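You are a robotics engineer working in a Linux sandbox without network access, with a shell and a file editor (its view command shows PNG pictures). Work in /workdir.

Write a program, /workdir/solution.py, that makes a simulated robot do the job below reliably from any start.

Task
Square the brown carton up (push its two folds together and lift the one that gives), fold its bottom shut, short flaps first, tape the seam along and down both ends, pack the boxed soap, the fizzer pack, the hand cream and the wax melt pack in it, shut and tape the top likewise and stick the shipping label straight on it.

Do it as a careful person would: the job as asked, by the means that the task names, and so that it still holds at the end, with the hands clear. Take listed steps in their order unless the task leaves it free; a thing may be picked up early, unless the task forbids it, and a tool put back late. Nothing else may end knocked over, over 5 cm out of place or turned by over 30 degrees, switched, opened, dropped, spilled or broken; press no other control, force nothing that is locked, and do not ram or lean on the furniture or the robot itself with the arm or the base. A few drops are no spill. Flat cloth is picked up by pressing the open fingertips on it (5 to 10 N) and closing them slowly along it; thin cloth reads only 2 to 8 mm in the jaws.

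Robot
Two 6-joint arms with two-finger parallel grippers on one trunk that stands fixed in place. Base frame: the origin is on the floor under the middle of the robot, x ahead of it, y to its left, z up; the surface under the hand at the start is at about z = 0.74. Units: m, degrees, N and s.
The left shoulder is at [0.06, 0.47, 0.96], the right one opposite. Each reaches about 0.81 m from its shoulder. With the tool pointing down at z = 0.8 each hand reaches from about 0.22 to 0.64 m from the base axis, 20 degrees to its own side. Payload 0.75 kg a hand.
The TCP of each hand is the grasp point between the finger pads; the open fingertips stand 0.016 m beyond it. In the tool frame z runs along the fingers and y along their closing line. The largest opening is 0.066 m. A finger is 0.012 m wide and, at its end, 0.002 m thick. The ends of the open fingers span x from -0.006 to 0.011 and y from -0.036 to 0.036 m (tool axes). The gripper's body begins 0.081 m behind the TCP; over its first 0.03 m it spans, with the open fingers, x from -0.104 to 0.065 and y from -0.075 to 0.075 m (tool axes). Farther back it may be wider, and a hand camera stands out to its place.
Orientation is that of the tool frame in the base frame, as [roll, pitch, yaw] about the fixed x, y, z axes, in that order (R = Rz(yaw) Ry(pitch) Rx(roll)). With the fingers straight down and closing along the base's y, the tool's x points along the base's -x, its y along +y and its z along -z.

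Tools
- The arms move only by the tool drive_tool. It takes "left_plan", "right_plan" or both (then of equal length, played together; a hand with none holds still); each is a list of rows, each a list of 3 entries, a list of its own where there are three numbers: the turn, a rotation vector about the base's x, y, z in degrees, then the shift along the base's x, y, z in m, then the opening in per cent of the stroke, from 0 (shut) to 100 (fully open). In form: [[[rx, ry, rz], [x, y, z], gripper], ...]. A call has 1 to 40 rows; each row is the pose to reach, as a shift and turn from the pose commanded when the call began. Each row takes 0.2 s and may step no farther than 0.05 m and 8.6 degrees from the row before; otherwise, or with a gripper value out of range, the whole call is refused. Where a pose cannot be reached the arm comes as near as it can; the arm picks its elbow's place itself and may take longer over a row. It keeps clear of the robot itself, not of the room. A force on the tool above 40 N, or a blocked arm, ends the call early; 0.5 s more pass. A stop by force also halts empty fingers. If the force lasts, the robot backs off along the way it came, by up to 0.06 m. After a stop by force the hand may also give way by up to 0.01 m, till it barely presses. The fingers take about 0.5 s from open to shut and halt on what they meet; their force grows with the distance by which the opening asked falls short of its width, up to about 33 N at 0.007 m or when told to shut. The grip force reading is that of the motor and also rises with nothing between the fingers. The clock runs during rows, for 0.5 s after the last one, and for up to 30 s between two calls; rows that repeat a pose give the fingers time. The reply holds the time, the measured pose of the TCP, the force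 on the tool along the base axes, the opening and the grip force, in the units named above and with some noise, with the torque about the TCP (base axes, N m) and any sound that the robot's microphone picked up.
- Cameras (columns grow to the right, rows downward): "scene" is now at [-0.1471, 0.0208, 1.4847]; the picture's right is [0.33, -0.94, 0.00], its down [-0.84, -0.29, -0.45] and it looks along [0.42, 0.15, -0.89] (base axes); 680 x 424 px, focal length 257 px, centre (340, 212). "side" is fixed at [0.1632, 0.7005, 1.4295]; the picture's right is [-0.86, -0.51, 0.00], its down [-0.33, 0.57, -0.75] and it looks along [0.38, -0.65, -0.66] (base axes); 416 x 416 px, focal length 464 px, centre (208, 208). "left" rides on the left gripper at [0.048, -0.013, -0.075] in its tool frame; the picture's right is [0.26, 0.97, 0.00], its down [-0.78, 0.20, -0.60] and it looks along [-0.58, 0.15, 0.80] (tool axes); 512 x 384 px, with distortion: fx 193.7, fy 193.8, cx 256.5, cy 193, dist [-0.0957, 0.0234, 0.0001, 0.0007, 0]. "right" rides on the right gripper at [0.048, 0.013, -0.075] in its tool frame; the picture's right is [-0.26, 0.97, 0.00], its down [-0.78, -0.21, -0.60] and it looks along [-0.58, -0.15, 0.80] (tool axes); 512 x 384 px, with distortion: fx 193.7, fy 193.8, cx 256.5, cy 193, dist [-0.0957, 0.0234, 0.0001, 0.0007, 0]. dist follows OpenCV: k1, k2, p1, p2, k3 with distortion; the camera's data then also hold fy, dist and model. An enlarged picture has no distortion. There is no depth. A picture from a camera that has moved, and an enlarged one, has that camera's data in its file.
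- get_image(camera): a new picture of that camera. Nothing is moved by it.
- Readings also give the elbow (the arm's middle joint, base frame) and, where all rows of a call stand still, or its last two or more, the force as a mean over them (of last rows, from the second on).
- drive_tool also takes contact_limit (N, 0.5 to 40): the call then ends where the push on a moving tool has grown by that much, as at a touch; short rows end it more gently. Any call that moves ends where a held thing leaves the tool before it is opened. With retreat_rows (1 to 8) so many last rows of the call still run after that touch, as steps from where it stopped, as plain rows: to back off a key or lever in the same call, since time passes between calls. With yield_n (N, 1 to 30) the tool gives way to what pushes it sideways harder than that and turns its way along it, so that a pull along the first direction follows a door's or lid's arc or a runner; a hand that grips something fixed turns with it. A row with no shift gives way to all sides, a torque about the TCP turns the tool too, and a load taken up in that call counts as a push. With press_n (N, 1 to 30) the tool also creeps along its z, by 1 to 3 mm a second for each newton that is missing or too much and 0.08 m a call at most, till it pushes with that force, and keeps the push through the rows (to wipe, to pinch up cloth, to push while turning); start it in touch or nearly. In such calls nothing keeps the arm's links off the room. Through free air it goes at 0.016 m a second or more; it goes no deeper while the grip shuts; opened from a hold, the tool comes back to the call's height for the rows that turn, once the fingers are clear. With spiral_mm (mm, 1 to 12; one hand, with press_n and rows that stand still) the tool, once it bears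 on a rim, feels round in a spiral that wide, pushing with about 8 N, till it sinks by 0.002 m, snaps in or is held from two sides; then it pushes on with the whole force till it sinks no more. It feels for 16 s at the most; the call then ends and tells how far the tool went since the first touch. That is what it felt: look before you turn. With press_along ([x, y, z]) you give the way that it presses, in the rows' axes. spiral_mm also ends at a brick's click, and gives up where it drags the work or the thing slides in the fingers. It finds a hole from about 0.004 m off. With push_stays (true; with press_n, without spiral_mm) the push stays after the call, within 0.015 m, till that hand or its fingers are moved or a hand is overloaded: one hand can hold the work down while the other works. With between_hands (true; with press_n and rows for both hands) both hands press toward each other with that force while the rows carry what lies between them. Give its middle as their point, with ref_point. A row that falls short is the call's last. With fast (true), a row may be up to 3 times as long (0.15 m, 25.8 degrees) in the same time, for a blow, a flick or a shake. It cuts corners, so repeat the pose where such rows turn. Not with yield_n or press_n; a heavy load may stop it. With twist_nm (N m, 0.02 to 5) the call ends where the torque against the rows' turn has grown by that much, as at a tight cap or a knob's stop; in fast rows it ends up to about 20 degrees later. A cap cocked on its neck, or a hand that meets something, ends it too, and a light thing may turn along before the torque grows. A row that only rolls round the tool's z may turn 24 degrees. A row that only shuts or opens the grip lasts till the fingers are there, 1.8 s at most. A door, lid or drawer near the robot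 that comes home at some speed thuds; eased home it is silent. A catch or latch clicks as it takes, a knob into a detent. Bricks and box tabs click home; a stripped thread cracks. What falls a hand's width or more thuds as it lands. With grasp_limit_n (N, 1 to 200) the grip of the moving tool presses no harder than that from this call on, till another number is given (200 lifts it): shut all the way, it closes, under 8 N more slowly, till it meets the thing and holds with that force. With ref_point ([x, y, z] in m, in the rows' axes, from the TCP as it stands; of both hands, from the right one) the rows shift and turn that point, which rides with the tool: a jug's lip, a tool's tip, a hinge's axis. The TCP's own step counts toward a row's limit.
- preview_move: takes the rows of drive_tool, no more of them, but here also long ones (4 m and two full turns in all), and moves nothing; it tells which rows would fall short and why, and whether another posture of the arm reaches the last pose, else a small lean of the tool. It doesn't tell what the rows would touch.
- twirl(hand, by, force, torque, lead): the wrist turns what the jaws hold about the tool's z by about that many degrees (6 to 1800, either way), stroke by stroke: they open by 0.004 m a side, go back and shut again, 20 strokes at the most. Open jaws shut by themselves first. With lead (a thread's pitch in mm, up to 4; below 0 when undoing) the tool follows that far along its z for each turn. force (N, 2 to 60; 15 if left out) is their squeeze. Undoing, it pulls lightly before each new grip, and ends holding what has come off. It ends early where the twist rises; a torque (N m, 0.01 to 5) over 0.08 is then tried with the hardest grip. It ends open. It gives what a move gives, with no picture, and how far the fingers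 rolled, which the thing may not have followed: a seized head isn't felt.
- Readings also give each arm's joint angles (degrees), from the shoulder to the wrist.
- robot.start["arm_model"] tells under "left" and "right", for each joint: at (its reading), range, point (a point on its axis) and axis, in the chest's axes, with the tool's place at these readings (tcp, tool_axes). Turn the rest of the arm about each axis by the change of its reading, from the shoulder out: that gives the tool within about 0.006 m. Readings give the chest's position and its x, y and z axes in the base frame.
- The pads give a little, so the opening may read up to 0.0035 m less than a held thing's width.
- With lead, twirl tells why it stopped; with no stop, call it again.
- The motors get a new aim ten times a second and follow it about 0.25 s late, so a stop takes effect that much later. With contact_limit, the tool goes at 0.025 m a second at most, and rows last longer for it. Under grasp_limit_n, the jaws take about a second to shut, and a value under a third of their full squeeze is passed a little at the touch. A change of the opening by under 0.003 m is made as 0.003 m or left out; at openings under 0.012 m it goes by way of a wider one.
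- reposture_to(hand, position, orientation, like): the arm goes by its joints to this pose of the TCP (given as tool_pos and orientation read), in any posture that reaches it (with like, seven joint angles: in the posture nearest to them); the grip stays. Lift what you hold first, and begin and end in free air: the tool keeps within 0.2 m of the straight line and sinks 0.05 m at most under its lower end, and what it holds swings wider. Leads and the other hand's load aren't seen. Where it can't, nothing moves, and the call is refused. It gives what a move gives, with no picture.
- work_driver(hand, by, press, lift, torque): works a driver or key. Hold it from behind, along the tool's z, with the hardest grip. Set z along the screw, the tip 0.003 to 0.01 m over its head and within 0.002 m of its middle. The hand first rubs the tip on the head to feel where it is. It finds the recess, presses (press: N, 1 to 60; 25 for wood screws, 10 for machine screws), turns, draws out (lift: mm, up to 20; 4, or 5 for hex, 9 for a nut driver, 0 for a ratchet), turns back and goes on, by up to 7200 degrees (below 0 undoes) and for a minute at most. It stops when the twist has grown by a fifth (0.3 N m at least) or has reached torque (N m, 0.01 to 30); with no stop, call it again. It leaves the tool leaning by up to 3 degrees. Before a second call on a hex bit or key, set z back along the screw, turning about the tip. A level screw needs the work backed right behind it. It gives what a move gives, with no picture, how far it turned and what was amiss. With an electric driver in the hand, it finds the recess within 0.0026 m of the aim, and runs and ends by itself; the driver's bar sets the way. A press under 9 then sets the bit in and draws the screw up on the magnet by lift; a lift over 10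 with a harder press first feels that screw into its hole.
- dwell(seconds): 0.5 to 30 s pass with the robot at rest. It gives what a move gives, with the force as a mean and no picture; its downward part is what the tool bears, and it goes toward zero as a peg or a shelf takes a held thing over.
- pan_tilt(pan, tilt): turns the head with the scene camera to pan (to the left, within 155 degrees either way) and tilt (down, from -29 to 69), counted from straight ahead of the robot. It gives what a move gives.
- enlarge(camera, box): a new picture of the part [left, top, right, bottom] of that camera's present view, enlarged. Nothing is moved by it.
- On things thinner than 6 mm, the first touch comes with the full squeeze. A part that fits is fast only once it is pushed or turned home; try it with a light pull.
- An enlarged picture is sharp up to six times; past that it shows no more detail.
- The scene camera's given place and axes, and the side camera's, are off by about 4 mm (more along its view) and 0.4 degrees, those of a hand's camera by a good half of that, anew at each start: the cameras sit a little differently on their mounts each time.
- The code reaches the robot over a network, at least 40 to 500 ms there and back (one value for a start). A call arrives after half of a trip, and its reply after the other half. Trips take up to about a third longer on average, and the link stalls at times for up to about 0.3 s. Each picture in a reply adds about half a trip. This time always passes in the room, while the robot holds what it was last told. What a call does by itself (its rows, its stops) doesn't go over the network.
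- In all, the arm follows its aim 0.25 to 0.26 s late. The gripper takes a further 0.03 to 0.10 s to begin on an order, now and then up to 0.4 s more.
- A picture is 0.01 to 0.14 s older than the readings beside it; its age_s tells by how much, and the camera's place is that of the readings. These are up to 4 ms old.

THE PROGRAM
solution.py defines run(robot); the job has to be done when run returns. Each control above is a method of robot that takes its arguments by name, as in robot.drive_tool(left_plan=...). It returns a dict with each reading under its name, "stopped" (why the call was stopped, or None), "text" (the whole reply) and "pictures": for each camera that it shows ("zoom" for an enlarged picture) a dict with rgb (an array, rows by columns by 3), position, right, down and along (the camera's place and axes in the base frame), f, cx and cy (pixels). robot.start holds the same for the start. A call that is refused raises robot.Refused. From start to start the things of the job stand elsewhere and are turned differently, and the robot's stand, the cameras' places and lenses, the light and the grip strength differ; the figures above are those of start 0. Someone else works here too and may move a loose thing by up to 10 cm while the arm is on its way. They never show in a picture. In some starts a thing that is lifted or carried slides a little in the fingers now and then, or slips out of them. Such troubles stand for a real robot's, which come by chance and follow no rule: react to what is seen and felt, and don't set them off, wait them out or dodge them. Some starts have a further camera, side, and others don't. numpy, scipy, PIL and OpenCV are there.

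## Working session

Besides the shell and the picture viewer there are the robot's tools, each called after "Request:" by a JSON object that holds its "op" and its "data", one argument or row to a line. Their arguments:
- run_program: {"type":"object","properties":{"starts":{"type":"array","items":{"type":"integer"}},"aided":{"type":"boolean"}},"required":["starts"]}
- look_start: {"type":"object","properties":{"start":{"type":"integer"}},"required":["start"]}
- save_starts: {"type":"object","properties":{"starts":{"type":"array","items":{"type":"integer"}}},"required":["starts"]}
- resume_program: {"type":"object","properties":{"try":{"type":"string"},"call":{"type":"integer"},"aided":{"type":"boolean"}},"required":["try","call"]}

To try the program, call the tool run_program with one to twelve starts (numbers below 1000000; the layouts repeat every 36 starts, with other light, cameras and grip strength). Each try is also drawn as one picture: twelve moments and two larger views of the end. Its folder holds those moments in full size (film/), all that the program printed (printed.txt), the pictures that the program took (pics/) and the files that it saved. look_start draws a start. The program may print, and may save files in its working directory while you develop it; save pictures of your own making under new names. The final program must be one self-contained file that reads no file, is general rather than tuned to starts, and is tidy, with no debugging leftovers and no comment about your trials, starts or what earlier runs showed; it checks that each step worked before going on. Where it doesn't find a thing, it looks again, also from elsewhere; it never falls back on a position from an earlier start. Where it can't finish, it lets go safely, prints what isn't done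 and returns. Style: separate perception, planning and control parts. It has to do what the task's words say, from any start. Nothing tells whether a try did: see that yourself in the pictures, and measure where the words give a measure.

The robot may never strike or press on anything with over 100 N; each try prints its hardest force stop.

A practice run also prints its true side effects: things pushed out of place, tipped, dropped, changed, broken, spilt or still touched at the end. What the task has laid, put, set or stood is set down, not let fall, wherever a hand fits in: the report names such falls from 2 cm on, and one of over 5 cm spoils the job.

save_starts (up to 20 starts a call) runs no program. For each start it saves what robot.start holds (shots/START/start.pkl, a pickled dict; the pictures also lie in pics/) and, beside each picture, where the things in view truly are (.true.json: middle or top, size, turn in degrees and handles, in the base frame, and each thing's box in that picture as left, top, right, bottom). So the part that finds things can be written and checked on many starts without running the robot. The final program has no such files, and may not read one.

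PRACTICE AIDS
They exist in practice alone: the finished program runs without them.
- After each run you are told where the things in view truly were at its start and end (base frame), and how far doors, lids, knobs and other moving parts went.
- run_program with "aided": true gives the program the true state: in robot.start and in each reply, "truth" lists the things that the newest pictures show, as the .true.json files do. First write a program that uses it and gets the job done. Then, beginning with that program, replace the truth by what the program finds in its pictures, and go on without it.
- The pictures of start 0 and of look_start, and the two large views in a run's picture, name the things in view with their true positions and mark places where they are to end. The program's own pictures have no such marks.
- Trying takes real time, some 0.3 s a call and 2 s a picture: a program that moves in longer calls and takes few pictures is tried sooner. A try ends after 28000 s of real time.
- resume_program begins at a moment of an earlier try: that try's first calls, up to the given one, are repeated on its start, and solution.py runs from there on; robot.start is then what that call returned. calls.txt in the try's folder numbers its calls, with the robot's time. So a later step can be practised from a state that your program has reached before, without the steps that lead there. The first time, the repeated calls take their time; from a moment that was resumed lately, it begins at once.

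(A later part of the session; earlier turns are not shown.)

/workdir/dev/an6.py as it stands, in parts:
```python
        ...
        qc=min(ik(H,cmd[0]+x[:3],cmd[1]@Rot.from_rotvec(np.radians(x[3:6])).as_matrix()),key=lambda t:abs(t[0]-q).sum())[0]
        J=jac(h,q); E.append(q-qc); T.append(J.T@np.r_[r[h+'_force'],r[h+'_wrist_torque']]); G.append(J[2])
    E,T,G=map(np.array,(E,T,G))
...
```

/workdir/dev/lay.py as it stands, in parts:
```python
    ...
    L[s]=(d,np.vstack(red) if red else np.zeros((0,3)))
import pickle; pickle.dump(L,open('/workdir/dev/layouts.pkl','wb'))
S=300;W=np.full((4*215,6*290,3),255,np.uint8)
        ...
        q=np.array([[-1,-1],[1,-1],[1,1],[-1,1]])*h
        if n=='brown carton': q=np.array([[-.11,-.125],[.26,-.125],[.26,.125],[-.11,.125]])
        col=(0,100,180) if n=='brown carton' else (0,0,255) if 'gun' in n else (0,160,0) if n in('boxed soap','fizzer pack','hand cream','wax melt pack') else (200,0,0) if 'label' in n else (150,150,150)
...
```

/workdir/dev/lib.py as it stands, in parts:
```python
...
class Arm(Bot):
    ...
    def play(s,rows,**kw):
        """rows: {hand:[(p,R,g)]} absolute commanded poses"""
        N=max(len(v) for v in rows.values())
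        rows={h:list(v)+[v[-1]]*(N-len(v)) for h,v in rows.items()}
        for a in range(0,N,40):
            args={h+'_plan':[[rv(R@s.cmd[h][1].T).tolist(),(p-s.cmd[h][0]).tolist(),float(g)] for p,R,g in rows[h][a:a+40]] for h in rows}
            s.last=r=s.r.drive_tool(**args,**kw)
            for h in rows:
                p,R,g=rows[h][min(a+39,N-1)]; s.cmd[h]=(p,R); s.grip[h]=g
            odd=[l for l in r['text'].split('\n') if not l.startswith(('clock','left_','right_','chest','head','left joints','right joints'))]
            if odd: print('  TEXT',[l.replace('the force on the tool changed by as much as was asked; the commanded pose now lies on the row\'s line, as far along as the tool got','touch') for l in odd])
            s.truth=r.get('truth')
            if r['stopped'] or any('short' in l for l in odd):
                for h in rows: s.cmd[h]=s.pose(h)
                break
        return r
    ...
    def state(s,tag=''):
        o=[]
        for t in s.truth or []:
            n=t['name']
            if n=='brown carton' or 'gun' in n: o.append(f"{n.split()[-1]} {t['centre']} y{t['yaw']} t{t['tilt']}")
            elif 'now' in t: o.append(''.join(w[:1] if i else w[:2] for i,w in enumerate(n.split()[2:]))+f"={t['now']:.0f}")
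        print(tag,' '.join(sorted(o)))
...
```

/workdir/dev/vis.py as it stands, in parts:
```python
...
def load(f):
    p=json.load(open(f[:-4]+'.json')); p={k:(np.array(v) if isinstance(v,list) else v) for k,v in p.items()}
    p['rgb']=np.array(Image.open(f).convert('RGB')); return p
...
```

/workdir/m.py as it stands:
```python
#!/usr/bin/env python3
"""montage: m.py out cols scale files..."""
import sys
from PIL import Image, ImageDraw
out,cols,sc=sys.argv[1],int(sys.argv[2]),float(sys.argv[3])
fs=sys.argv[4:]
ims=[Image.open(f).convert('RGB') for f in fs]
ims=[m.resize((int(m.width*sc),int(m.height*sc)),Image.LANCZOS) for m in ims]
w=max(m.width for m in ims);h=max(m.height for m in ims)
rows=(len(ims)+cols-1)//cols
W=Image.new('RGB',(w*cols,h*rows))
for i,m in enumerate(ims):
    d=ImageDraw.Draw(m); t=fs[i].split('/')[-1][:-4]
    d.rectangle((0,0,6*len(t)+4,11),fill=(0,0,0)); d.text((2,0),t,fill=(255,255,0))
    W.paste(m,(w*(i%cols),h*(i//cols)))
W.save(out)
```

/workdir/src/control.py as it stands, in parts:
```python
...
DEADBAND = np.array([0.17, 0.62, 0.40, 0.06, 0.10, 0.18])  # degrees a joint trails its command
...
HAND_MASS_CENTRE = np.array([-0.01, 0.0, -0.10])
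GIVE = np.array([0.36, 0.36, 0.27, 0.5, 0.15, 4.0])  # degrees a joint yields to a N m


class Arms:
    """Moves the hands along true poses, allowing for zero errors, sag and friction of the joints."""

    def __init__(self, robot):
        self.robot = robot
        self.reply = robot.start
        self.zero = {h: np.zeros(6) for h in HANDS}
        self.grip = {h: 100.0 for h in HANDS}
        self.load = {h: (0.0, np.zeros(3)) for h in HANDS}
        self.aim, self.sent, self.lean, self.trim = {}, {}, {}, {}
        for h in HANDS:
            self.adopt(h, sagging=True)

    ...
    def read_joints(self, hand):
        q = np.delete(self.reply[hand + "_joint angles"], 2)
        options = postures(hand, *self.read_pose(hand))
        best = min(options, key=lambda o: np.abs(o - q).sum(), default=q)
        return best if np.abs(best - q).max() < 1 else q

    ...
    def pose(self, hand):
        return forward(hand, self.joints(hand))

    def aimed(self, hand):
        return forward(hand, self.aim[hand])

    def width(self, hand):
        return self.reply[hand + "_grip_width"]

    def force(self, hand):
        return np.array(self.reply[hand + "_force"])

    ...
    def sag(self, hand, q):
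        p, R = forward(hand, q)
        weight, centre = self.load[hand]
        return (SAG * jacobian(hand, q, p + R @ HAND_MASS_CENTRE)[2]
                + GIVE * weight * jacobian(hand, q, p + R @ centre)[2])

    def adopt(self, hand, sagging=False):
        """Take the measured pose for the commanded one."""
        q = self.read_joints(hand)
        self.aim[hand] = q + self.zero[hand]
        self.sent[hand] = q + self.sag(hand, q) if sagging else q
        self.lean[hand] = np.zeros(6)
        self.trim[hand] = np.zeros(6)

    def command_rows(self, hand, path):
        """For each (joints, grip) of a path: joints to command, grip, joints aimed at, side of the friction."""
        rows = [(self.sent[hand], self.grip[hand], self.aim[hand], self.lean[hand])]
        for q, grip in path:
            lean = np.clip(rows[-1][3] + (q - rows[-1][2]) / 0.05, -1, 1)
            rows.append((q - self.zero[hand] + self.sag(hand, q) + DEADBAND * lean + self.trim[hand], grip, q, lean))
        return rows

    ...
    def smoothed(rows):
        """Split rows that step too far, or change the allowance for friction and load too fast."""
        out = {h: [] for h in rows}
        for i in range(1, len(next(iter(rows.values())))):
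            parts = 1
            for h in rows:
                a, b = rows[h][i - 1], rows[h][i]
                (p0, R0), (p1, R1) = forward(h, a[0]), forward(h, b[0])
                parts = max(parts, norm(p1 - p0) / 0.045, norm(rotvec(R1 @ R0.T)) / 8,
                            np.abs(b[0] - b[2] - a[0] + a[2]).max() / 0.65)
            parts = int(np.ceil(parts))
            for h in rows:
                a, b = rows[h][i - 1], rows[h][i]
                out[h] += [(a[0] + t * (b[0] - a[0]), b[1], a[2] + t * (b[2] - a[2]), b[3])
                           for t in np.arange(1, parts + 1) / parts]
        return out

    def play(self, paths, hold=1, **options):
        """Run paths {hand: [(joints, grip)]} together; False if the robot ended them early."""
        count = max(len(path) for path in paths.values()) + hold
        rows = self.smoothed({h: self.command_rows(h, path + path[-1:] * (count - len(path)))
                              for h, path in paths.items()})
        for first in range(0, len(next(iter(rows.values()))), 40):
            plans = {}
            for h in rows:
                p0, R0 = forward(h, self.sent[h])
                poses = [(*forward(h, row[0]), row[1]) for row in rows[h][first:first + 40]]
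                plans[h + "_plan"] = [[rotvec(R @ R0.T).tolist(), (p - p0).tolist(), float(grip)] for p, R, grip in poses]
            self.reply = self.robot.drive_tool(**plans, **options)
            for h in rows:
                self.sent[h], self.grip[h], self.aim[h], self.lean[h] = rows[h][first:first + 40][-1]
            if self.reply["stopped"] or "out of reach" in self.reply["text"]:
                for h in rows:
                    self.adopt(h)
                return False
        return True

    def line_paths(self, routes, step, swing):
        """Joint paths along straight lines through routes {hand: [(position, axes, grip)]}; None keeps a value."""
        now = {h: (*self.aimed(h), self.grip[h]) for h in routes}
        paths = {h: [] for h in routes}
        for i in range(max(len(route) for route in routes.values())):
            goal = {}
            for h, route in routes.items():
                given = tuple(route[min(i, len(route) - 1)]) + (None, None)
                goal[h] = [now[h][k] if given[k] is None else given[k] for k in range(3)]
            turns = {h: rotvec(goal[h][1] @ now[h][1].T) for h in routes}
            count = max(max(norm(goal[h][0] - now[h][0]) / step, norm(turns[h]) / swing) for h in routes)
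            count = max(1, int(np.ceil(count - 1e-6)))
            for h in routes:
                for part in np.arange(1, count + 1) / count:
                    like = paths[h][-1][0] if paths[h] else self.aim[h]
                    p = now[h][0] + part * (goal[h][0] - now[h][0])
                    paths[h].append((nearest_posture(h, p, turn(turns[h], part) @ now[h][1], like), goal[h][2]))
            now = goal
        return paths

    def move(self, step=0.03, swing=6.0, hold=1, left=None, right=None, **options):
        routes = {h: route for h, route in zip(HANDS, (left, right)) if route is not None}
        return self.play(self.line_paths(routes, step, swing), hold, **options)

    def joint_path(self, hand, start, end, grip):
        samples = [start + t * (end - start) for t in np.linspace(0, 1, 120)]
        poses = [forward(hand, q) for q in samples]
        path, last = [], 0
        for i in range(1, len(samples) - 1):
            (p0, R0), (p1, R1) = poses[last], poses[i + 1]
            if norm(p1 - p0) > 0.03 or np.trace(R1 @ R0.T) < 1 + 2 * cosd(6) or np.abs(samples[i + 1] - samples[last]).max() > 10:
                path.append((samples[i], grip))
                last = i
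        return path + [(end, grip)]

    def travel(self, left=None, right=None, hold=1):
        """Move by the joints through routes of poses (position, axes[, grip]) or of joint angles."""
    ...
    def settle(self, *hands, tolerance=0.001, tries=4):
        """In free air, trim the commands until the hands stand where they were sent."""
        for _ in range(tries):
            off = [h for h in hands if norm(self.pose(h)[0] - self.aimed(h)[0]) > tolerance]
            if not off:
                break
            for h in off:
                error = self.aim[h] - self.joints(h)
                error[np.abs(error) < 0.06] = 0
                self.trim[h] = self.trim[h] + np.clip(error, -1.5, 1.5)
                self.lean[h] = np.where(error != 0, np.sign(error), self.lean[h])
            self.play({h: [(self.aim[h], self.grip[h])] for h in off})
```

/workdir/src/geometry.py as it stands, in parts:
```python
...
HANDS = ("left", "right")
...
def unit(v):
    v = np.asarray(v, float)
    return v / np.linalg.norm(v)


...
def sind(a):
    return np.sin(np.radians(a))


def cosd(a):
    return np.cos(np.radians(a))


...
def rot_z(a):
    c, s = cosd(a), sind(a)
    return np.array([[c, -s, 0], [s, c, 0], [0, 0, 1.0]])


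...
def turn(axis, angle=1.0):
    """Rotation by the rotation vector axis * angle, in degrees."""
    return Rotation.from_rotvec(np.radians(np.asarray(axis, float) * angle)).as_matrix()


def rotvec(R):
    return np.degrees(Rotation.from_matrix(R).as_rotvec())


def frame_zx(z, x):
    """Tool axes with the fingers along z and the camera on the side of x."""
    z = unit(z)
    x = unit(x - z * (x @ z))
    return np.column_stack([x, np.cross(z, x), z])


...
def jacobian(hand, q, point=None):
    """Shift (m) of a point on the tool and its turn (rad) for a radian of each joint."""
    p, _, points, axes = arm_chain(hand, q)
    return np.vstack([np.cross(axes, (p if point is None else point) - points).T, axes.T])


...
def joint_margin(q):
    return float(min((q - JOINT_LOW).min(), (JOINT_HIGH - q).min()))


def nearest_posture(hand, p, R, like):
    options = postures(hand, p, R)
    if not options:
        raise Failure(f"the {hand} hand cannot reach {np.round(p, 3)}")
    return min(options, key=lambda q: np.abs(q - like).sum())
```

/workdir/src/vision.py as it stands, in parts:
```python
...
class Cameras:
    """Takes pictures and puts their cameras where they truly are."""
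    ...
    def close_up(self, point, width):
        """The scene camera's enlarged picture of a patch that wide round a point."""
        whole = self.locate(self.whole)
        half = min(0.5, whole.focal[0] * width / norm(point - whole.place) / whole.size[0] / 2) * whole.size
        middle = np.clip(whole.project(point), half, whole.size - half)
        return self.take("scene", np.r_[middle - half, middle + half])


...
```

View /tmp/a.png

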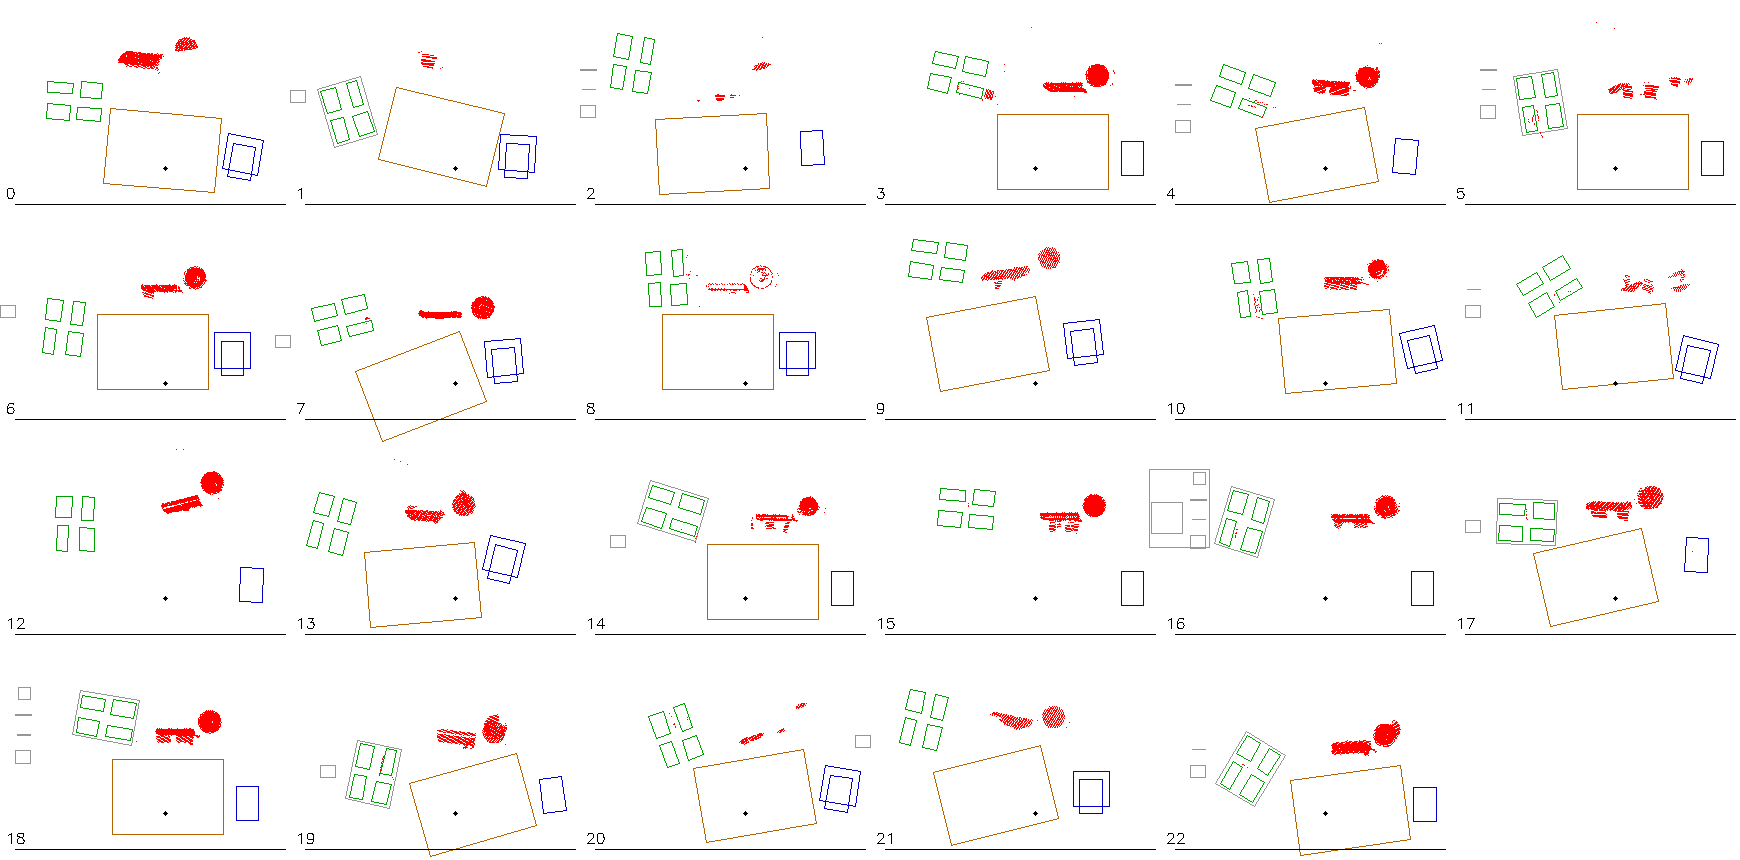

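```bash
cd /workdir; python3 - <<'E'
s=open('src/control.py').read()
s=s.replace('''        self.aim, self.sent, self.lean, self.trim = {}, {}, {}, {}''','''        self.aim, self.sent, self.lean, self.trim, self.push = {}, {}, {}, {}, {}''')
s=s.replace('''        self.trim[hand] = np.zeros(6)

''','''        self.trim[hand] = np.zeros(6)
        self.push[hand] = np.zeros(3)

''')
s=s.replace('''        """For each (joints, grip) of a path: joints to command, grip, joints aimed at, side of the friction."""
        rows = [(self.sent[hand], self.grip[hand], self.aim[hand], self.lean[hand])]
        for q, grip in path:
            lean = np.clip(rows[-1][3] + (q - rows[-1][2]) / 0.05, -1, 1)
            rows.append((q - self.zero[hand] + self.sag(hand, q) + DEADBAND * lean + self.trim[hand], grip, q, lean))
''','''        """For each step of a path: joints to command, grip, joints aimed at, side of the friction, push."""
        rows = [(self.sent[hand], self.grip[hand], self.aim[hand], self.lean[hand], self.push[hand])]
        for q, grip, push in path:
            lean = np.clip(rows[-1][3] + (q - rows[-1][2]) / 0.05, -1, 1)
            allowance = self.sag(hand, q) + DEADBAND * lean + self.trim[hand] + GIVE * (push @ jacobian(hand, q)[:3])
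            rows.append((q - self.zero[hand] + allowance, grip, q, lean, push))
''')
s=s.replace("a[2] + t * (b[2] - a[2]), b[3])","a[2] + t * (b[2] - a[2]), b[3], b[4])")
s=s.replace("{hand: [(joints, grip)]}","{hand: [(joints, grip, push)]}")
s=s.replace("self.sent[h], self.grip[h], self.aim[h], self.lean[h] = rows","self.sent[h], self.grip[h], self.aim[h], self.lean[h], self.push[h] = rows")
s=s.replace('''        """Joint paths along straight lines through routes {hand: [(position, axes, grip)]}; None keeps a value."""
        now = {h: (*self.aimed(h), self.grip[h]) for h in routes}''','''        """Joint paths along straight lines through routes {hand: [(position, axes, grip, push)]}; None keeps a value."""
        now = {h: (*self.aimed(h), self.grip[h], self.push[h]) for h in routes}''')
s=s.replace('''+ (None, None)
                goal[h] = [now[h][k] if given[k] is None else given[k] for k in range(3)]''','''+ (None, None, None)
                goal[h] = [now[h][k] if given[k] is None else given[k] for k in range(4)]''')
s=s.replace('''                    p = now[h][0] + part * (goal[h][0] - now[h][0])
                    paths[h].append((nearest_posture(h, p, turn(turns[h], part) @ now[h][1], like), goal[h][2]))''','''                    p, push = (now[h][k] + part * (goal[h][k] - now[h][k]) for k in (0, 3))
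                    paths[h].append((nearest_posture(h, p, turn(turns[h], part) @ now[h][1], like), goal[h][2], push))''')
s=s.replace("path.append((samples[i], grip))","path.append((samples[i], grip, NO_PUSH))").replace("return path + [(end, grip)]","return path + [(end, grip, NO_PUSH)]")
s=s.replace("[(self.aim[h], self.grip[h])]","[(self.aim[h], self.grip[h], NO_PUSH)]")
s=s.replace("\n\n\nclass Arms","\nNO_PUSH = np.zeros(3)\n\n\nclass Arms")
s=s.replace("GIVE = np.array([0.36, 0.36,","GIVE = np.array([0.6, 0.36,")
open('src/control.py','w').write(s)
E
cat > dev/x.py <<'E'
import sys,os,pickle,copy
sys.path.insert(0,'/workdir/src'); sys.path.insert(0,'/workdir/dev')
from survey import *
np.set_printoptions(precision=4, suppress=True, linewidth=200)
TABLE=0.74
class XA(Arms):
    truth=None; log=[]
    def play(s,paths,hold=1,**kw):
        for h,p in paths.items():
            Q=np.array([s.aim[h]]+[r[0] for r in p]); m=min(joint_margin(q) for q in Q); j=np.abs(np.diff(Q,axis=0)).max(); sg=np.abs(Q[:,4]).min()
            if m<1 or j>35 or sg<8: print(f'  WARN {h} margin {m:.0f} jump {j:.0f} sing {sg:.0f} q {Q[-1].round()}')
        ok=super().play(paths,hold,**kw); r=s.reply; s.truth=r.get('truth')
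        if ok: s.log+=[(h,s.sent[h].copy(),s.read_joints(h),s.force(h),np.array(r[h+'_wrist_torque'])) for h in paths]
        odd=[l[:110] for l in r['text'].split('\n') if not l.startswith(('clock','left_','right_','chest','head','left joints','right joints','stops so far'))]
        if odd: print('  TEXT',odd)
        return ok
    def T(s,name): return next((t for t in s.truth or [] if t['name']==name),None)
    def state(s,tag=''):
        o=[]
        for t in s.truth or []:
            n=t['name']
            if n=='brown carton' or 'gun' in n: o.append(f"{n.split()[-1]} {t['centre']} y{t['yaw']} t{t['tilt']}")
            elif 'now' in t and abs(t['now'])>0.5 and 'back wall' not in n: o.append(''.join(w[:1] if i else w[:2] for i,w in enumerate(n.split()[2:]))+f"={t['now']:.0f}")
        print(tag,' '.join(sorted(o)))
    def rep(s,h,tag=''):
        p,R=s.pose(h); a,A=s.aimed(h)
        print(tag,h[0],p.round(3),'e',np.round((p-a)*1000).astype(int),np.round(rotvec(R@A.T)).astype(int),'F',np.round(s.force(h)).astype(int),'w',s.width(h))
    def save(s,name='arms'):
        pickle.dump(({k:getattr(s,k) for k in 'zero grip aim sent lean trim load push'.split()},s.cams.error,s.cams.mount,s.cams.whole),open(name+'.pkl','wb')); pickle.dump(s.log,open('log.pkl','wb'))
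        print('saved',name,'call',s.robot.n)
class Counting:
    def __init__(s,robot,n=0): s.r=robot; s.n=n; s.start=robot.start; s.Refused=robot.Refused; s.truth=None
    def __getattr__(s,k):
        def f(**kw):
            s.n+=1; r=getattr(s.r,k)(**kw)
            if r.get('truth') is not None and hasattr(s,'arms') and 'arms' in s.__dict__: s.arms.truth=r['truth']
            return r
        return f
def resume(robot,folder,name='arms',n=0):
    robot=Counting(robot,n); d='/workdir/runs/'+folder+'/'
    st,err,mount,whole=pickle.load(open(d+name+'.pkl','rb'))
    b=XA.__new__(XA); b.robot=robot; b.reply=robot.start; b.__dict__.update(st); robot.arms=b
    c=Cameras.__new__(Cameras); c.robot,c.arms,c.error,c.mount,c.whole=robot,b,err,mount,whole; b.cams=c
    if 'left_tool_pos' not in b.reply: b.reply=robot.dwell(seconds=0.5)
    return b,c
def tilt_frame(d,tilt):
    d=unit(d); return frame_zx(d*sind(tilt)-Z*cosd(tilt),-d*cosd(tilt)-Z*sind(tilt))
def thin_frame(d,tilt,xdir):
    d=unit(d); x=np.cross(d,Z); return frame_zx(d*sind(tilt)-Z*cosd(tilt),x*np.sign(x@xdir))
TIP=np.array([0.0015,0,0.017])
def at(P,R,t=TIP): return P-R@t
E
python3 - <<'E'
import sys; sys.path.insert(0,'/workdir/dev')
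from x import *
d='/workdir/runs/026_start2/'
a=dict(zip('zero grip aim sent lean trim load'.split(),pickle.load(open(d+'arms.pkl','rb')))); a['push']={h:np.zeros(3) for h in HANDS}
pickle.dump((a,*pickle.load(open(d+'cams.pkl','rb'))),open(d+'s.pkl','wb'))
E
tail -3 runs/026_start2/calls.txt | cut -c1-200
cat > solution.py <<'E'
import sys; sys.path.insert(0,'/workdir/dev')
from x import *
def run(robot):
    b,c=resume(robot,'026_start2','s',45)
    c0=np.array([.343,.183,TABLE]); ex=rot_z(-87)@X
    # slide: both hands press on top
    c1=np.array([.325,.14,TABLE]); e1=-Y
    def pts(c0,ex,h,F=0):
        L=tilt_frame(ex,10); R=tilt_frame(-ex,25)
        return (at(c0-.06*ex+Z*(h+.008),L),L,0,-Z*F),(at(c0+.21*ex+Z*(h+.010),R),R,0,-Z*F)
    l,r=pts(c0,ex,.06); b.travel(left=[l],right=[r])
    l,r=pts(c0,ex,.015); b.move(left=[l],right=[r]); b.settle(*HANDS)
    l,r=pts(c0,ex,0,6); b.move(left=[l],right=[r],step=.005); b.rep('left'); b.rep('right')
    l,r=pts(c1,e1,0,6); b.move(left=[l],right=[r],step=.01); b.rep('left'); b.rep('right')
    l,r=pts(c1,e1,.03); b.move(left=[l],right=[r],step=.01)
    c.close_up(c1+.07*e1,.55); b.state('slid')
    b.save()
E
```

```text
43 95.2 s drive_tool
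44 99.6 s get_image
45 99.7 s get_image
```

Request:
{"op": "resume_program", "data": {
  "try": "026_start2",
  "call": 45,
  "aided": true
}}

```text
start 2: the program ran to its end; ended at 119 s after 10 calls; force stops 0; side effects: none; picture: runs/027_start2/film.png
truly, at the start (base frame, m): brown carton middle [0.343, 0.183, 0.742], turned -87.0 degrees; boxed soap middle [0.705, 0.406, 0.763], turned 171.0 degrees; brown carton inside top [0.298, 0.18, 0.818], turned -87.0 degrees; fizzer pack middle [0.603, 0.423, 0.767], turned 171.0 degrees; hand cream middle [0.69, 0.325, 0.764], turned 171.0 degrees; wax melt pack middle [0.587, 0.344, 0.761], turned 171.0 degrees; shipping label middle [0.366, -0.224, 0.815], turned -88.0 degrees; pink rosette middle [0.488, 0.524, 0.786], turned -90.0 degrees; brown carton back bottom flap middle [0.262, 0.028, 0.751], turned to 0.0 degrees (shut 90.0, open 0.0); brown carton back wall middle [0.351, 0.033, 0.751], turned to 178.0 degrees (shut 90.0, open 0.0); hat box price card middle [0.562, 0.52, 0.783], turned -90.0 degrees; brown carton back top flap middle [0.44, 0.038, 0.751], turned to 0.0 degrees (shut 90.0, open 0.0); brown carton front bottom flap middle [0.254, 0.178, 0.742], turned to 0.0 degrees (shut 90.0, open 0.0); brown carton left bottom flap middle [0.256, 0.213, 0.748], turned to 0.0 degrees (shut 90.0, open 0.0); greeting card pick middle [0.628, 0.522, 0.805], turned -90.0 degrees; brown carton left wall middle [0.341, 0.218, 0.748], turned to 2.0 degrees (shut 90.0, open 0.0)
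truly, at the end (base frame, m): brown carton middle [0.328, 0.145, 0.742], turned -89.0 degrees; boxed soap middle [0.705, 0.406, 0.763], turned 171.0 degrees; brown carton inside top [0.283, 0.144, 0.818], turned -89.0 degrees; fizzer pack middle [0.603, 0.423, 0.767], turned 171.0 degrees; hand cream middle [0.69, 0.325, 0.764], turned 171.0 degrees; wax melt pack middle [0.587, 0.344, 0.761], turned 171.0 degrees; shipping label middle [0.366, -0.224, 0.815], turned -88.0 degrees; brown carton left wall middle [0.327, 0.18, 0.748], turned to 2.0 degrees (shut 90.0, open 0.0); brown carton right wall middle [0.331, -0.041, 0.744], turned to 2.0 degrees (shut 90.0, open 0.0); brown carton back wall middle [0.33, -0.005, 0.751], turned to 178.0 degrees (shut 90.0, open 0.0); brown carton left bottom flap middle [0.243, 0.178, 0.748], turned to 0.0 degrees (shut 90.0, open 0.0); brown carton right bottom flap middle [0.246, -0.042, 0.744], turned to -0.0 degrees (shut 90.0, open 0.0); brown carton left top flap middle [0.412, 0.181, 0.748], turned to 0.0 degrees (shut 90.0, open 0.0); brown carton front bottom flap middle [0.239, 0.143, 0.742], turned to 0.0 degrees (shut 90.0, open 0.0); brown carton back bottom flap middle [0.242, -0.007, 0.751], turned to 0.0 degrees (shut 90.0, open 0.0); brown carton right top flap middle [0.416, -0.039, 0.744], turned to -0.0 degrees (shut 90.0, open 0.0)
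truly, parts that move: brown carton back bottom flap turns from 90 (shut) to 0 (open) degrees: 0 at the start, 0 to 0 on the way, 0 at the end; brown carton back wall turns from 90 (shut) to 0 (open) degrees: 178 at the start, 178 to 178 on the way, 178 at the end; brown carton back top flap turns from 90 (shut) to 0 (open) degrees: 0 at the start, 0 to 0 on the way, 0 at the end; brown carton front bottom flap turns from 90 (shut) to 0 (open) degrees: 0 at the start, 0 to 0 on the way, 0 at the end; brown carton left bottom flap turns from 90 (shut) to 0 (open) degrees: 0 at the start, 0 to 0 on the way, 0 at the end; brown carton left wall turns from 90 (shut) to 0 (open) degrees: 2 at the start, 2 to 2 on the way, 2 at the end; brown carton left top flap turns from 90 (shut) to 0 (open) degrees: 0 at the start, 0 to 0 on the way, 0 at the end; brown carton front top flap turns from 90 (shut) to 0 (open) degrees: 0 at the start, 0 to 0 on the way, 0 at the end
 l [0.34  0.244 0.767] e [0 0 2] [0 0 0] F [-2  1 20] w 0.0
 r [ 0.354 -0.035  0.771] e [-1 -2  4] [0 0 0] F [ -7 -11  21] w 0.0
 l [0.336 0.211 0.767] e [11  9  2] [0 0 2] F [ 0  9 18] w 0.0
 r [ 0.328 -0.072  0.771] e [3 3 5] [ 1 -1  0] F [3 6 5] w 0.0
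slid carton [0.328, 0.145, 0.742] y-89.0 t0 lew=2
saved arms call 55
```

```bash
cd /workdir; tail -2 runs/027_start2/calls.txt; cat > solution.py <<'E'
import sys; sys.path.insert(0,'/workdir/dev')
from x import *
def run(robot):
    b,c=resume(robot,'027_start2','arms',55)
    c0=np.array([.328,.145,TABLE]); ex=rot_z(-89)@X
    L=thin_frame(ex,32,-X); R=thin_frame(-ex,0,-X)
    PL=c0-.11*ex; PR=c0+.26*ex
    b.move(left=[(at(PL-.012*ex+.03*Z,L),L)],right=[(at(PR+.012*ex+.03*Z,R),R)])
    b.move(left=[(at(PL-.008*ex+.006*Z,L),L)],right=[(at(PR+.010*ex+.005*Z,R),R)],step=.01); b.settle(*HANDS)
    b.move(left=[(at(PL-.002*ex+.001*Z,L),L,0,-Z*1)],right=[(at(PR+.003*ex+.004*Z,R),R)],step=.003)
    b.rep('left'); b.rep('right')
    def row(th,F,up=0):
        P=c0+.11*ex+.15*(cosd(th)*ex+sind(th)*Z)+.003*ex-.001*Z+up*Z; d=unit(P-PL)
        Rr=thin_frame(-ex,np.clip(th-40,0,40)/4,-X)
        return dict(left=[(at(PL-.002*ex+.001*Z,L),L,0,F*(d@ex)*ex-Z*1)],right=[(at(P,Rr),Rr,0,-F*d)])
    for th,F,up in[(2,10,0),(2,24,0),(8,24,.003),(16,22,.005),(30,16,.005),(45,13,.005),(60,11,.005),(70,10,.005),(80,9,.005)]:
        ok=b.move(**row(th,F,up),step=.005)
        c.close_up(c0+.07*ex+.03*Z,.5); b.state(f'th{th} F{F}'); b.rep('left'); b.rep('right')
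        if not ok: break
    b.save()
E
```

```text
54 119.2 s drive_tool
55 119.2 s enlarge
```

Request:
{"op": "resume_program", "data": {
  "try": "027_start2",
  "call": 55,
  "aided": true
}}

```text
start 2: the program ran to its end; ended at 151 s after 25 calls; force stops 0; side effects: order carton right is still touched; order carton left is still touched; picture: runs/028_start2/film.png
truly, at the start (base frame, m): brown carton middle [0.343, 0.183, 0.742], turned -87.0 degrees; boxed soap middle [0.705, 0.406, 0.763], turned 171.0 degrees; brown carton inside top [0.298, 0.18, 0.818], turned -87.0 degrees; fizzer pack middle [0.603, 0.423, 0.767], turned 171.0 degrees; hand cream middle [0.69, 0.325, 0.764], turned 171.0 degrees; wax melt pack middle [0.587, 0.344, 0.761], turned 171.0 degrees; shipping label middle [0.366, -0.224, 0.815], turned -88.0 degrees; pink rosette middle [0.488, 0.524, 0.786], turned -90.0 degrees; brown carton back bottom flap middle [0.262, 0.028, 0.751], turned to 0.0 degrees (shut 90.0, open 0.0); brown carton back wall middle [0.351, 0.033, 0.751], turned to 178.0 degrees (shut 90.0, open 0.0); hat box price card middle [0.562, 0.52, 0.783], turned -90.0 degrees; brown carton back top flap middle [0.44, 0.038, 0.751], turned to 0.0 degrees (shut 90.0, open 0.0); brown carton front bottom flap middle [0.254, 0.178, 0.742], turned to 0.0 degrees (shut 90.0, open 0.0); brown carton left bottom flap middle [0.256, 0.213, 0.748], turned to 0.0 degrees (shut 90.0, open 0.0); greeting card pick middle [0.628, 0.522, 0.805], turned -90.0 degrees; brown carton left wall middle [0.341, 0.218, 0.748], turned to 2.0 degrees (shut 90.0, open 0.0)
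truly, at the end (base frame, m): brown carton middle [0.328, 0.141, 0.743], turned -91.0 degrees; boxed soap middle [0.705, 0.406, 0.763], turned 171.0 degrees; brown carton inside top [0.284, 0.141, 0.819], turned -91.0 degrees; fizzer pack middle [0.603, 0.423, 0.767], turned 171.0 degrees; hand cream middle [0.69, 0.325, 0.764], turned 171.0 degrees; wax melt pack middle [0.587, 0.344, 0.761], turned 171.0 degrees; shipping label middle [0.366, -0.224, 0.815], turned -88.0 degrees; brown carton left wall middle [0.33, 0.242, 0.82], turned to 82.1 degrees (shut 90.0, open 0.0); brown carton right wall middle [0.326, 0.018, 0.818], turned to 82.1 degrees (shut 90.0, open 0.0); brown carton left bottom flap middle [0.245, 0.243, 0.82], turned to 0.0 degrees (shut 90.0, open 0.0); brown carton left top flap middle [0.415, 0.24, 0.82], turned to 0.0 degrees (shut 90.0, open 0.0); brown carton back wall middle [0.328, 0.119, 0.895], turned to 97.9 degrees (shut 90.0, open 0.0); brown carton right bottom flap middle [0.241, 0.02, 0.818], turned to -0.0 degrees (shut 90.0, open 0.0); brown carton back bottom flap middle [0.239, 0.121, 0.895], turned to 0.0 degrees (shut 90.0, open 0.0); brown carton front bottom flap middle [0.239, 0.142, 0.743], turned to 0.2 degrees (shut 90.0, open 0.0); brown carton back top flap middle [0.417, 0.118, 0.895], turned to 0.0 degrees (shut 90.0, open 0.0)
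truly, parts that move: brown carton back bottom flap turns from 90 (shut) to 0 (open) degrees: 0 at the start, 0 to 0 on the way, 0 at the end; brown carton back wall turns from 90 (shut) to 0 (open) degrees: 178 at the start, 97.9 to 178 on the way, 97.9 at the end; brown carton back top flap turns from 90 (shut) to 0 (open) degrees: 0 at the start, 0 to 0 on the way, 0 at the end; brown carton front bottom flap turns from 90 (shut) to 0 (open) degrees: 0 at the start, 0 to 0.2 on the way, 0.2 at the end; brown carton left bottom flap turns from 90 (shut) to 0 (open) degrees: 0 at the start, 0 to 0 on the way, 0 at the end; brown carton left wall turns from 90 (shut) to 0 (open) degrees: 2 at the start, 2 to 82.1 on the way, 82.1 at the end; brown carton left top flap turns from 90 (shut) to 0 (open) degrees: 0 at the start, 0 to 0 on the way, 0 at the end; brown carton front top flap turns from 90 (shut) to 0 (open) degrees: 0 at the start, 0 to 0 on the way, 0 at the end
 l [0.328 0.268 0.755] e [0 2 0] [0 0 0] F [-4  5  9] w 0.0
 r [ 0.334 -0.119  0.76 ] e [ 0 -1 -1] [0 0 0] F [-2 -3  1] w 0.0
th2 F10 carton [0.33, 0.147, 0.742] y-90.0 t0 lew=2
 l [0.329 0.265 0.755] e [ 2 -1  0] [ 0 -1  0] F [-3  9  4] w 0.0
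 r [ 0.332 -0.116  0.761] e [-2  2 -1] [0 0 0] F [ 0 -7 -1] w 0.0
th2 F24 carton [0.331, 0.146, 0.742] y-90.0 t0 lew=2
 l [0.33  0.265 0.756] e [ 3 -1  0] [ 0 -1 -1] F [-4 20  7] w 0.0
 r [ 0.333 -0.117  0.761] e [-2  1  0] [-1  0  0] F [  0 -19   0] w 0.0
th8 F24 carton [0.332, 0.146, 0.748] y-90.0 t3 lew=2
 l [0.331 0.265 0.756] e [ 4 -1  0] [ 0 -1 -1] F [-4 20  5] w 0.0
 r [ 0.334 -0.116  0.782] e [0 1 2] [0 0 0] F [  0 -18  -3] w 0.0
th16 F22 carton [0.332, 0.147, 0.755] y-90.0 t7 lew=2
 l [0.331 0.264 0.756] e [ 4 -2  0] [ 0 -1 -1] F [-2 17  4] w 0.0
 r [ 0.335 -0.113  0.805] e [ 1 -1  3] [-1  0  0] F [  0 -16  -1] w 0.0
th30 F16 carton [0.333, 0.148, 0.764] y-89.0 t12 lew=2
 l [0.331 0.264 0.756] e [ 4 -2  0] [ 0 -1 -1] F [-4 15  5] w 0.0
 r [ 0.338 -0.107  0.834] e [ 4 -9 -2] [-1  0  0] F [  1 -16   1] w 0.0
th45 F13 carton [0.337, 0.153, 0.772] y-88.0 t16 lew=2
 l [0.333 0.267 0.755] e [6 1 0] [ 0 -1  0] F [-2 16  8] w 0.0
 r [ 0.346 -0.097  0.861] e [ 12 -22  -6] [-3  0 -1] F [ -2 -26   5] w 0.0
th60 F11 carton [0.328, 0.142, 0.742] y-91.0 t0 lew=64 riw=64
 l [0.33  0.262 0.756] e [ 3 -4  0] [ 0 -1 -1] F [0 5 0] w 0.0
 r [ 0.325 -0.04   0.888] e [-8  4 -3] [0 0 1] F [-3 -8  3] w 0.0
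th70 F10 carton [0.328, 0.141, 0.742] y-91.0 t0 lew=73 riw=73
 l [0.33  0.262 0.756] e [ 2 -4  0] [ 0 -1 -1] F [ 0  4 -1] w 0.0
 r [ 0.326 -0.019  0.898] e [-7  2 -4] [0 0 1] F [-2 -8  1] w 0.0
th80 F9 carton [0.328, 0.141, 0.743] y-91.0 t0 lew=82 riw=82
 l [0.33  0.262 0.755] e [ 2 -4  0] [ 0 -1 -1] F [-2  6  3] w 0.0
 r [0.327 0.003 0.903] e [-5  0 -6] [-1  1  1] F [-2 -9  2] w 0.0
saved arms call 80
```

```bash
cd /workdir; python3 m.py /tmp/a.png 3 0.75 $(ls runs/028_start2/pics/*zoom.png | tail -9 | sed -n '2p;4p;6p;7p;8p;9p'); cat > dev/give.py <<'E'
from x import *
import glob
log=[]
for f in sys.argv[1:]: log+=pickle.load(open(f'/workdir/runs/{f}/log.pkl','rb'))
b=XA.__new__(XA); b.load={h:(0.,np.zeros(3)) for h in HANDS}
E=[];T=[]
for h,sent,q,F,M in log:
    E.append(sent-q-b.sag(h,q)); T.append(-np.r_[F,M]@jacobian(h,q))
E,T=np.array(E),np.array(T)
for j in range(6):
    k=(E[:,j]@T[:,j])/(T[:,j]@T[:,j]); print(j,'give',round(k,3),'rms',(E[:,j]-k*T[:,j]).std().round(2),'Tmax',np.abs(T[:,j]).max().round(2))
E
python3 dev/give.py 027_start2 028_start2
```

```text
0 give 0.763 rms 0.26 Tmax 6.08
1 give 0.304 rms 0.45 Tmax 8.16
2 give 0.254 rms 0.21 Tmax 6.09
3 give 0.898 rms 0.27 Tmax 2.57
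4 give 0.395 rms 0.3 Tmax 4.43
5 give 2.702 rms 0.33 Tmax 0.27
```

View /tmp/a.png

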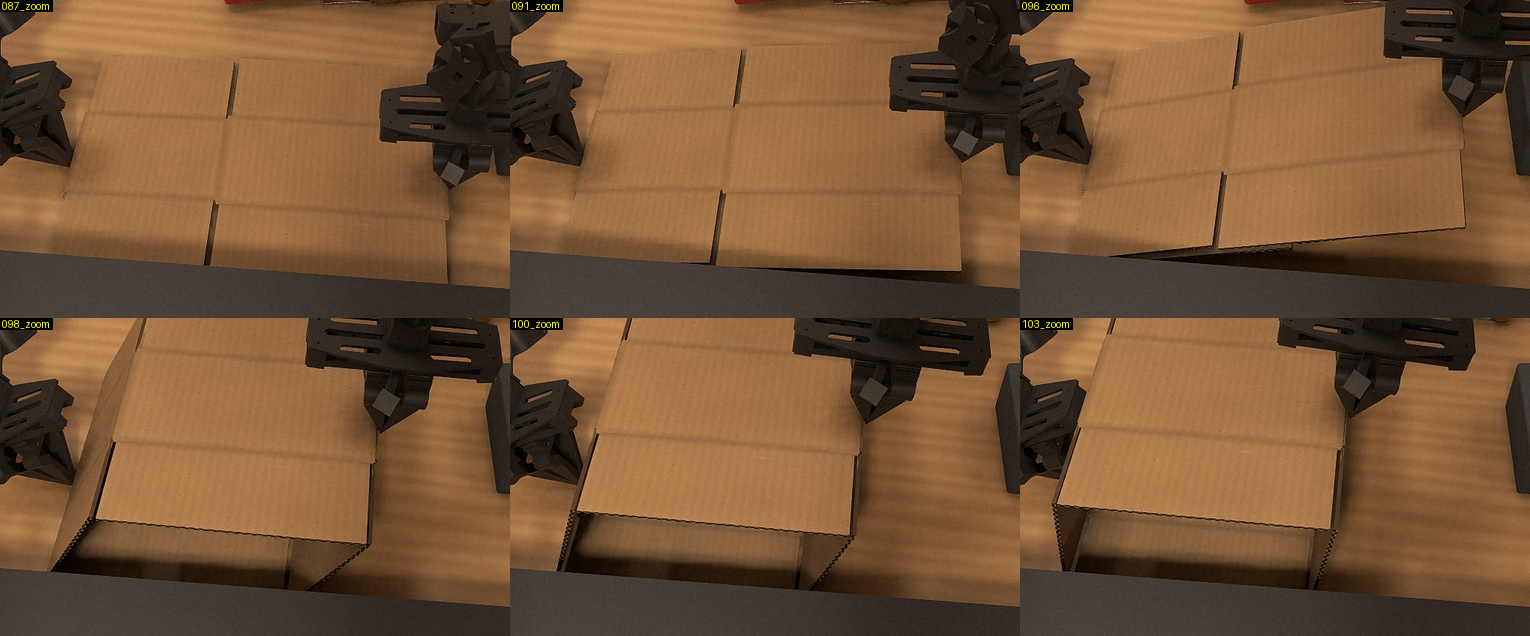

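```bash
cd /workdir; sed -i 's/^GIVE = np.array(\[[^]]*\])/GIVE = np.array([0.76, 0.30, 0.25, 0.9, 0.4, 2.7])/' src/control.py; sed -i "s/={t\['now'\]:.0f}/={t['now']:.1f}/" dev/x.py
cat > solution.py <<'E'
import sys; sys.path.insert(0,'/workdir/dev')
from x import *
def run(robot):
    b,c=resume(robot,'027_start2','arms',55)
    c0=np.array([.328,.145,TABLE]); ex=rot_z(-89)@X
    L=thin_frame(ex,32,-X); R=thin_frame(-ex,12,-X)
    TL=np.array([.0015,-.002,.016]); TR=np.array([.0015,-.033,.016])
    PL=c0-.11*ex; PR=c0+.26*ex
    b.move(left=[(at(PL-.012*ex+.03*Z,L,TL),L)],right=[(at(PR+.012*ex+.03*Z,R,TR),R,100)])
    b.move(left=[(at(PL-.008*ex+.006*Z,L,TL),L)],right=[(at(PR+.010*ex+.006*Z,R,TR),R)],step=.01); b.settle(*HANDS)
    b.move(left=[(at(PL-.008*ex+.001*Z,L,TL),L,0,-Z*4)],right=[(at(PR+.010*ex-.001*Z,R,TR),R,100,-Z*4)],step=.003)
    b.rep('left'); b.rep('right')
    zl=(b.pose('left')[0]+b.pose('left')[1]@TL)[2]-TABLE; zr=(b.pose('right')[0]+b.pose('right')[1]@TR)[2]-TABLE; print('touch',zl,zr)
    b.move(left=[(at(PL-.008*ex+(zl+.0014)*Z,L,TL),L,0,0*Z)],right=[(at(PR+.010*ex+(zr+.0087)*Z,R,TR),R,100,0*Z)],step=.003); b.settle(*HANDS,tolerance=.0005)
    b.rep('left'); b.rep('right')
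    def row(th,F,up=0):
        P=c0+.11*ex+.15*(cosd(th)*ex+sind(th)*Z)+(zr+.0035+up)*Z; d=unit(P-PL-.0035*Z)
        Rr=thin_frame(-ex,12+np.clip(th-20,0,60)/6,-X)
        return dict(left=[(at(PL+(zl+.0014)*Z,L,TL),L,0,F*(d@ex)*ex)],right=[(at(P,Rr,TR),Rr,100,-F*d)])
    for th,F,up in[(2,4,0),(2,12,0),(10,12,.003),(10,16,.003),(10,20,.003),(10,24,.003),(10,28,.003),(20,20,.005),(30,16,.005),(45,12,.005),(60,9,.005),(80,8,.005)]:
        ok=b.move(**row(th,F,up),step=.005,hold=2)
        c.close_up(c0+.07*ex+.03*Z,.5); b.state(f'th{th} F{F}'); b.rep('left'); b.rep('right')
        if not ok: break
    b.save()
E
```

```text
(no output)
```

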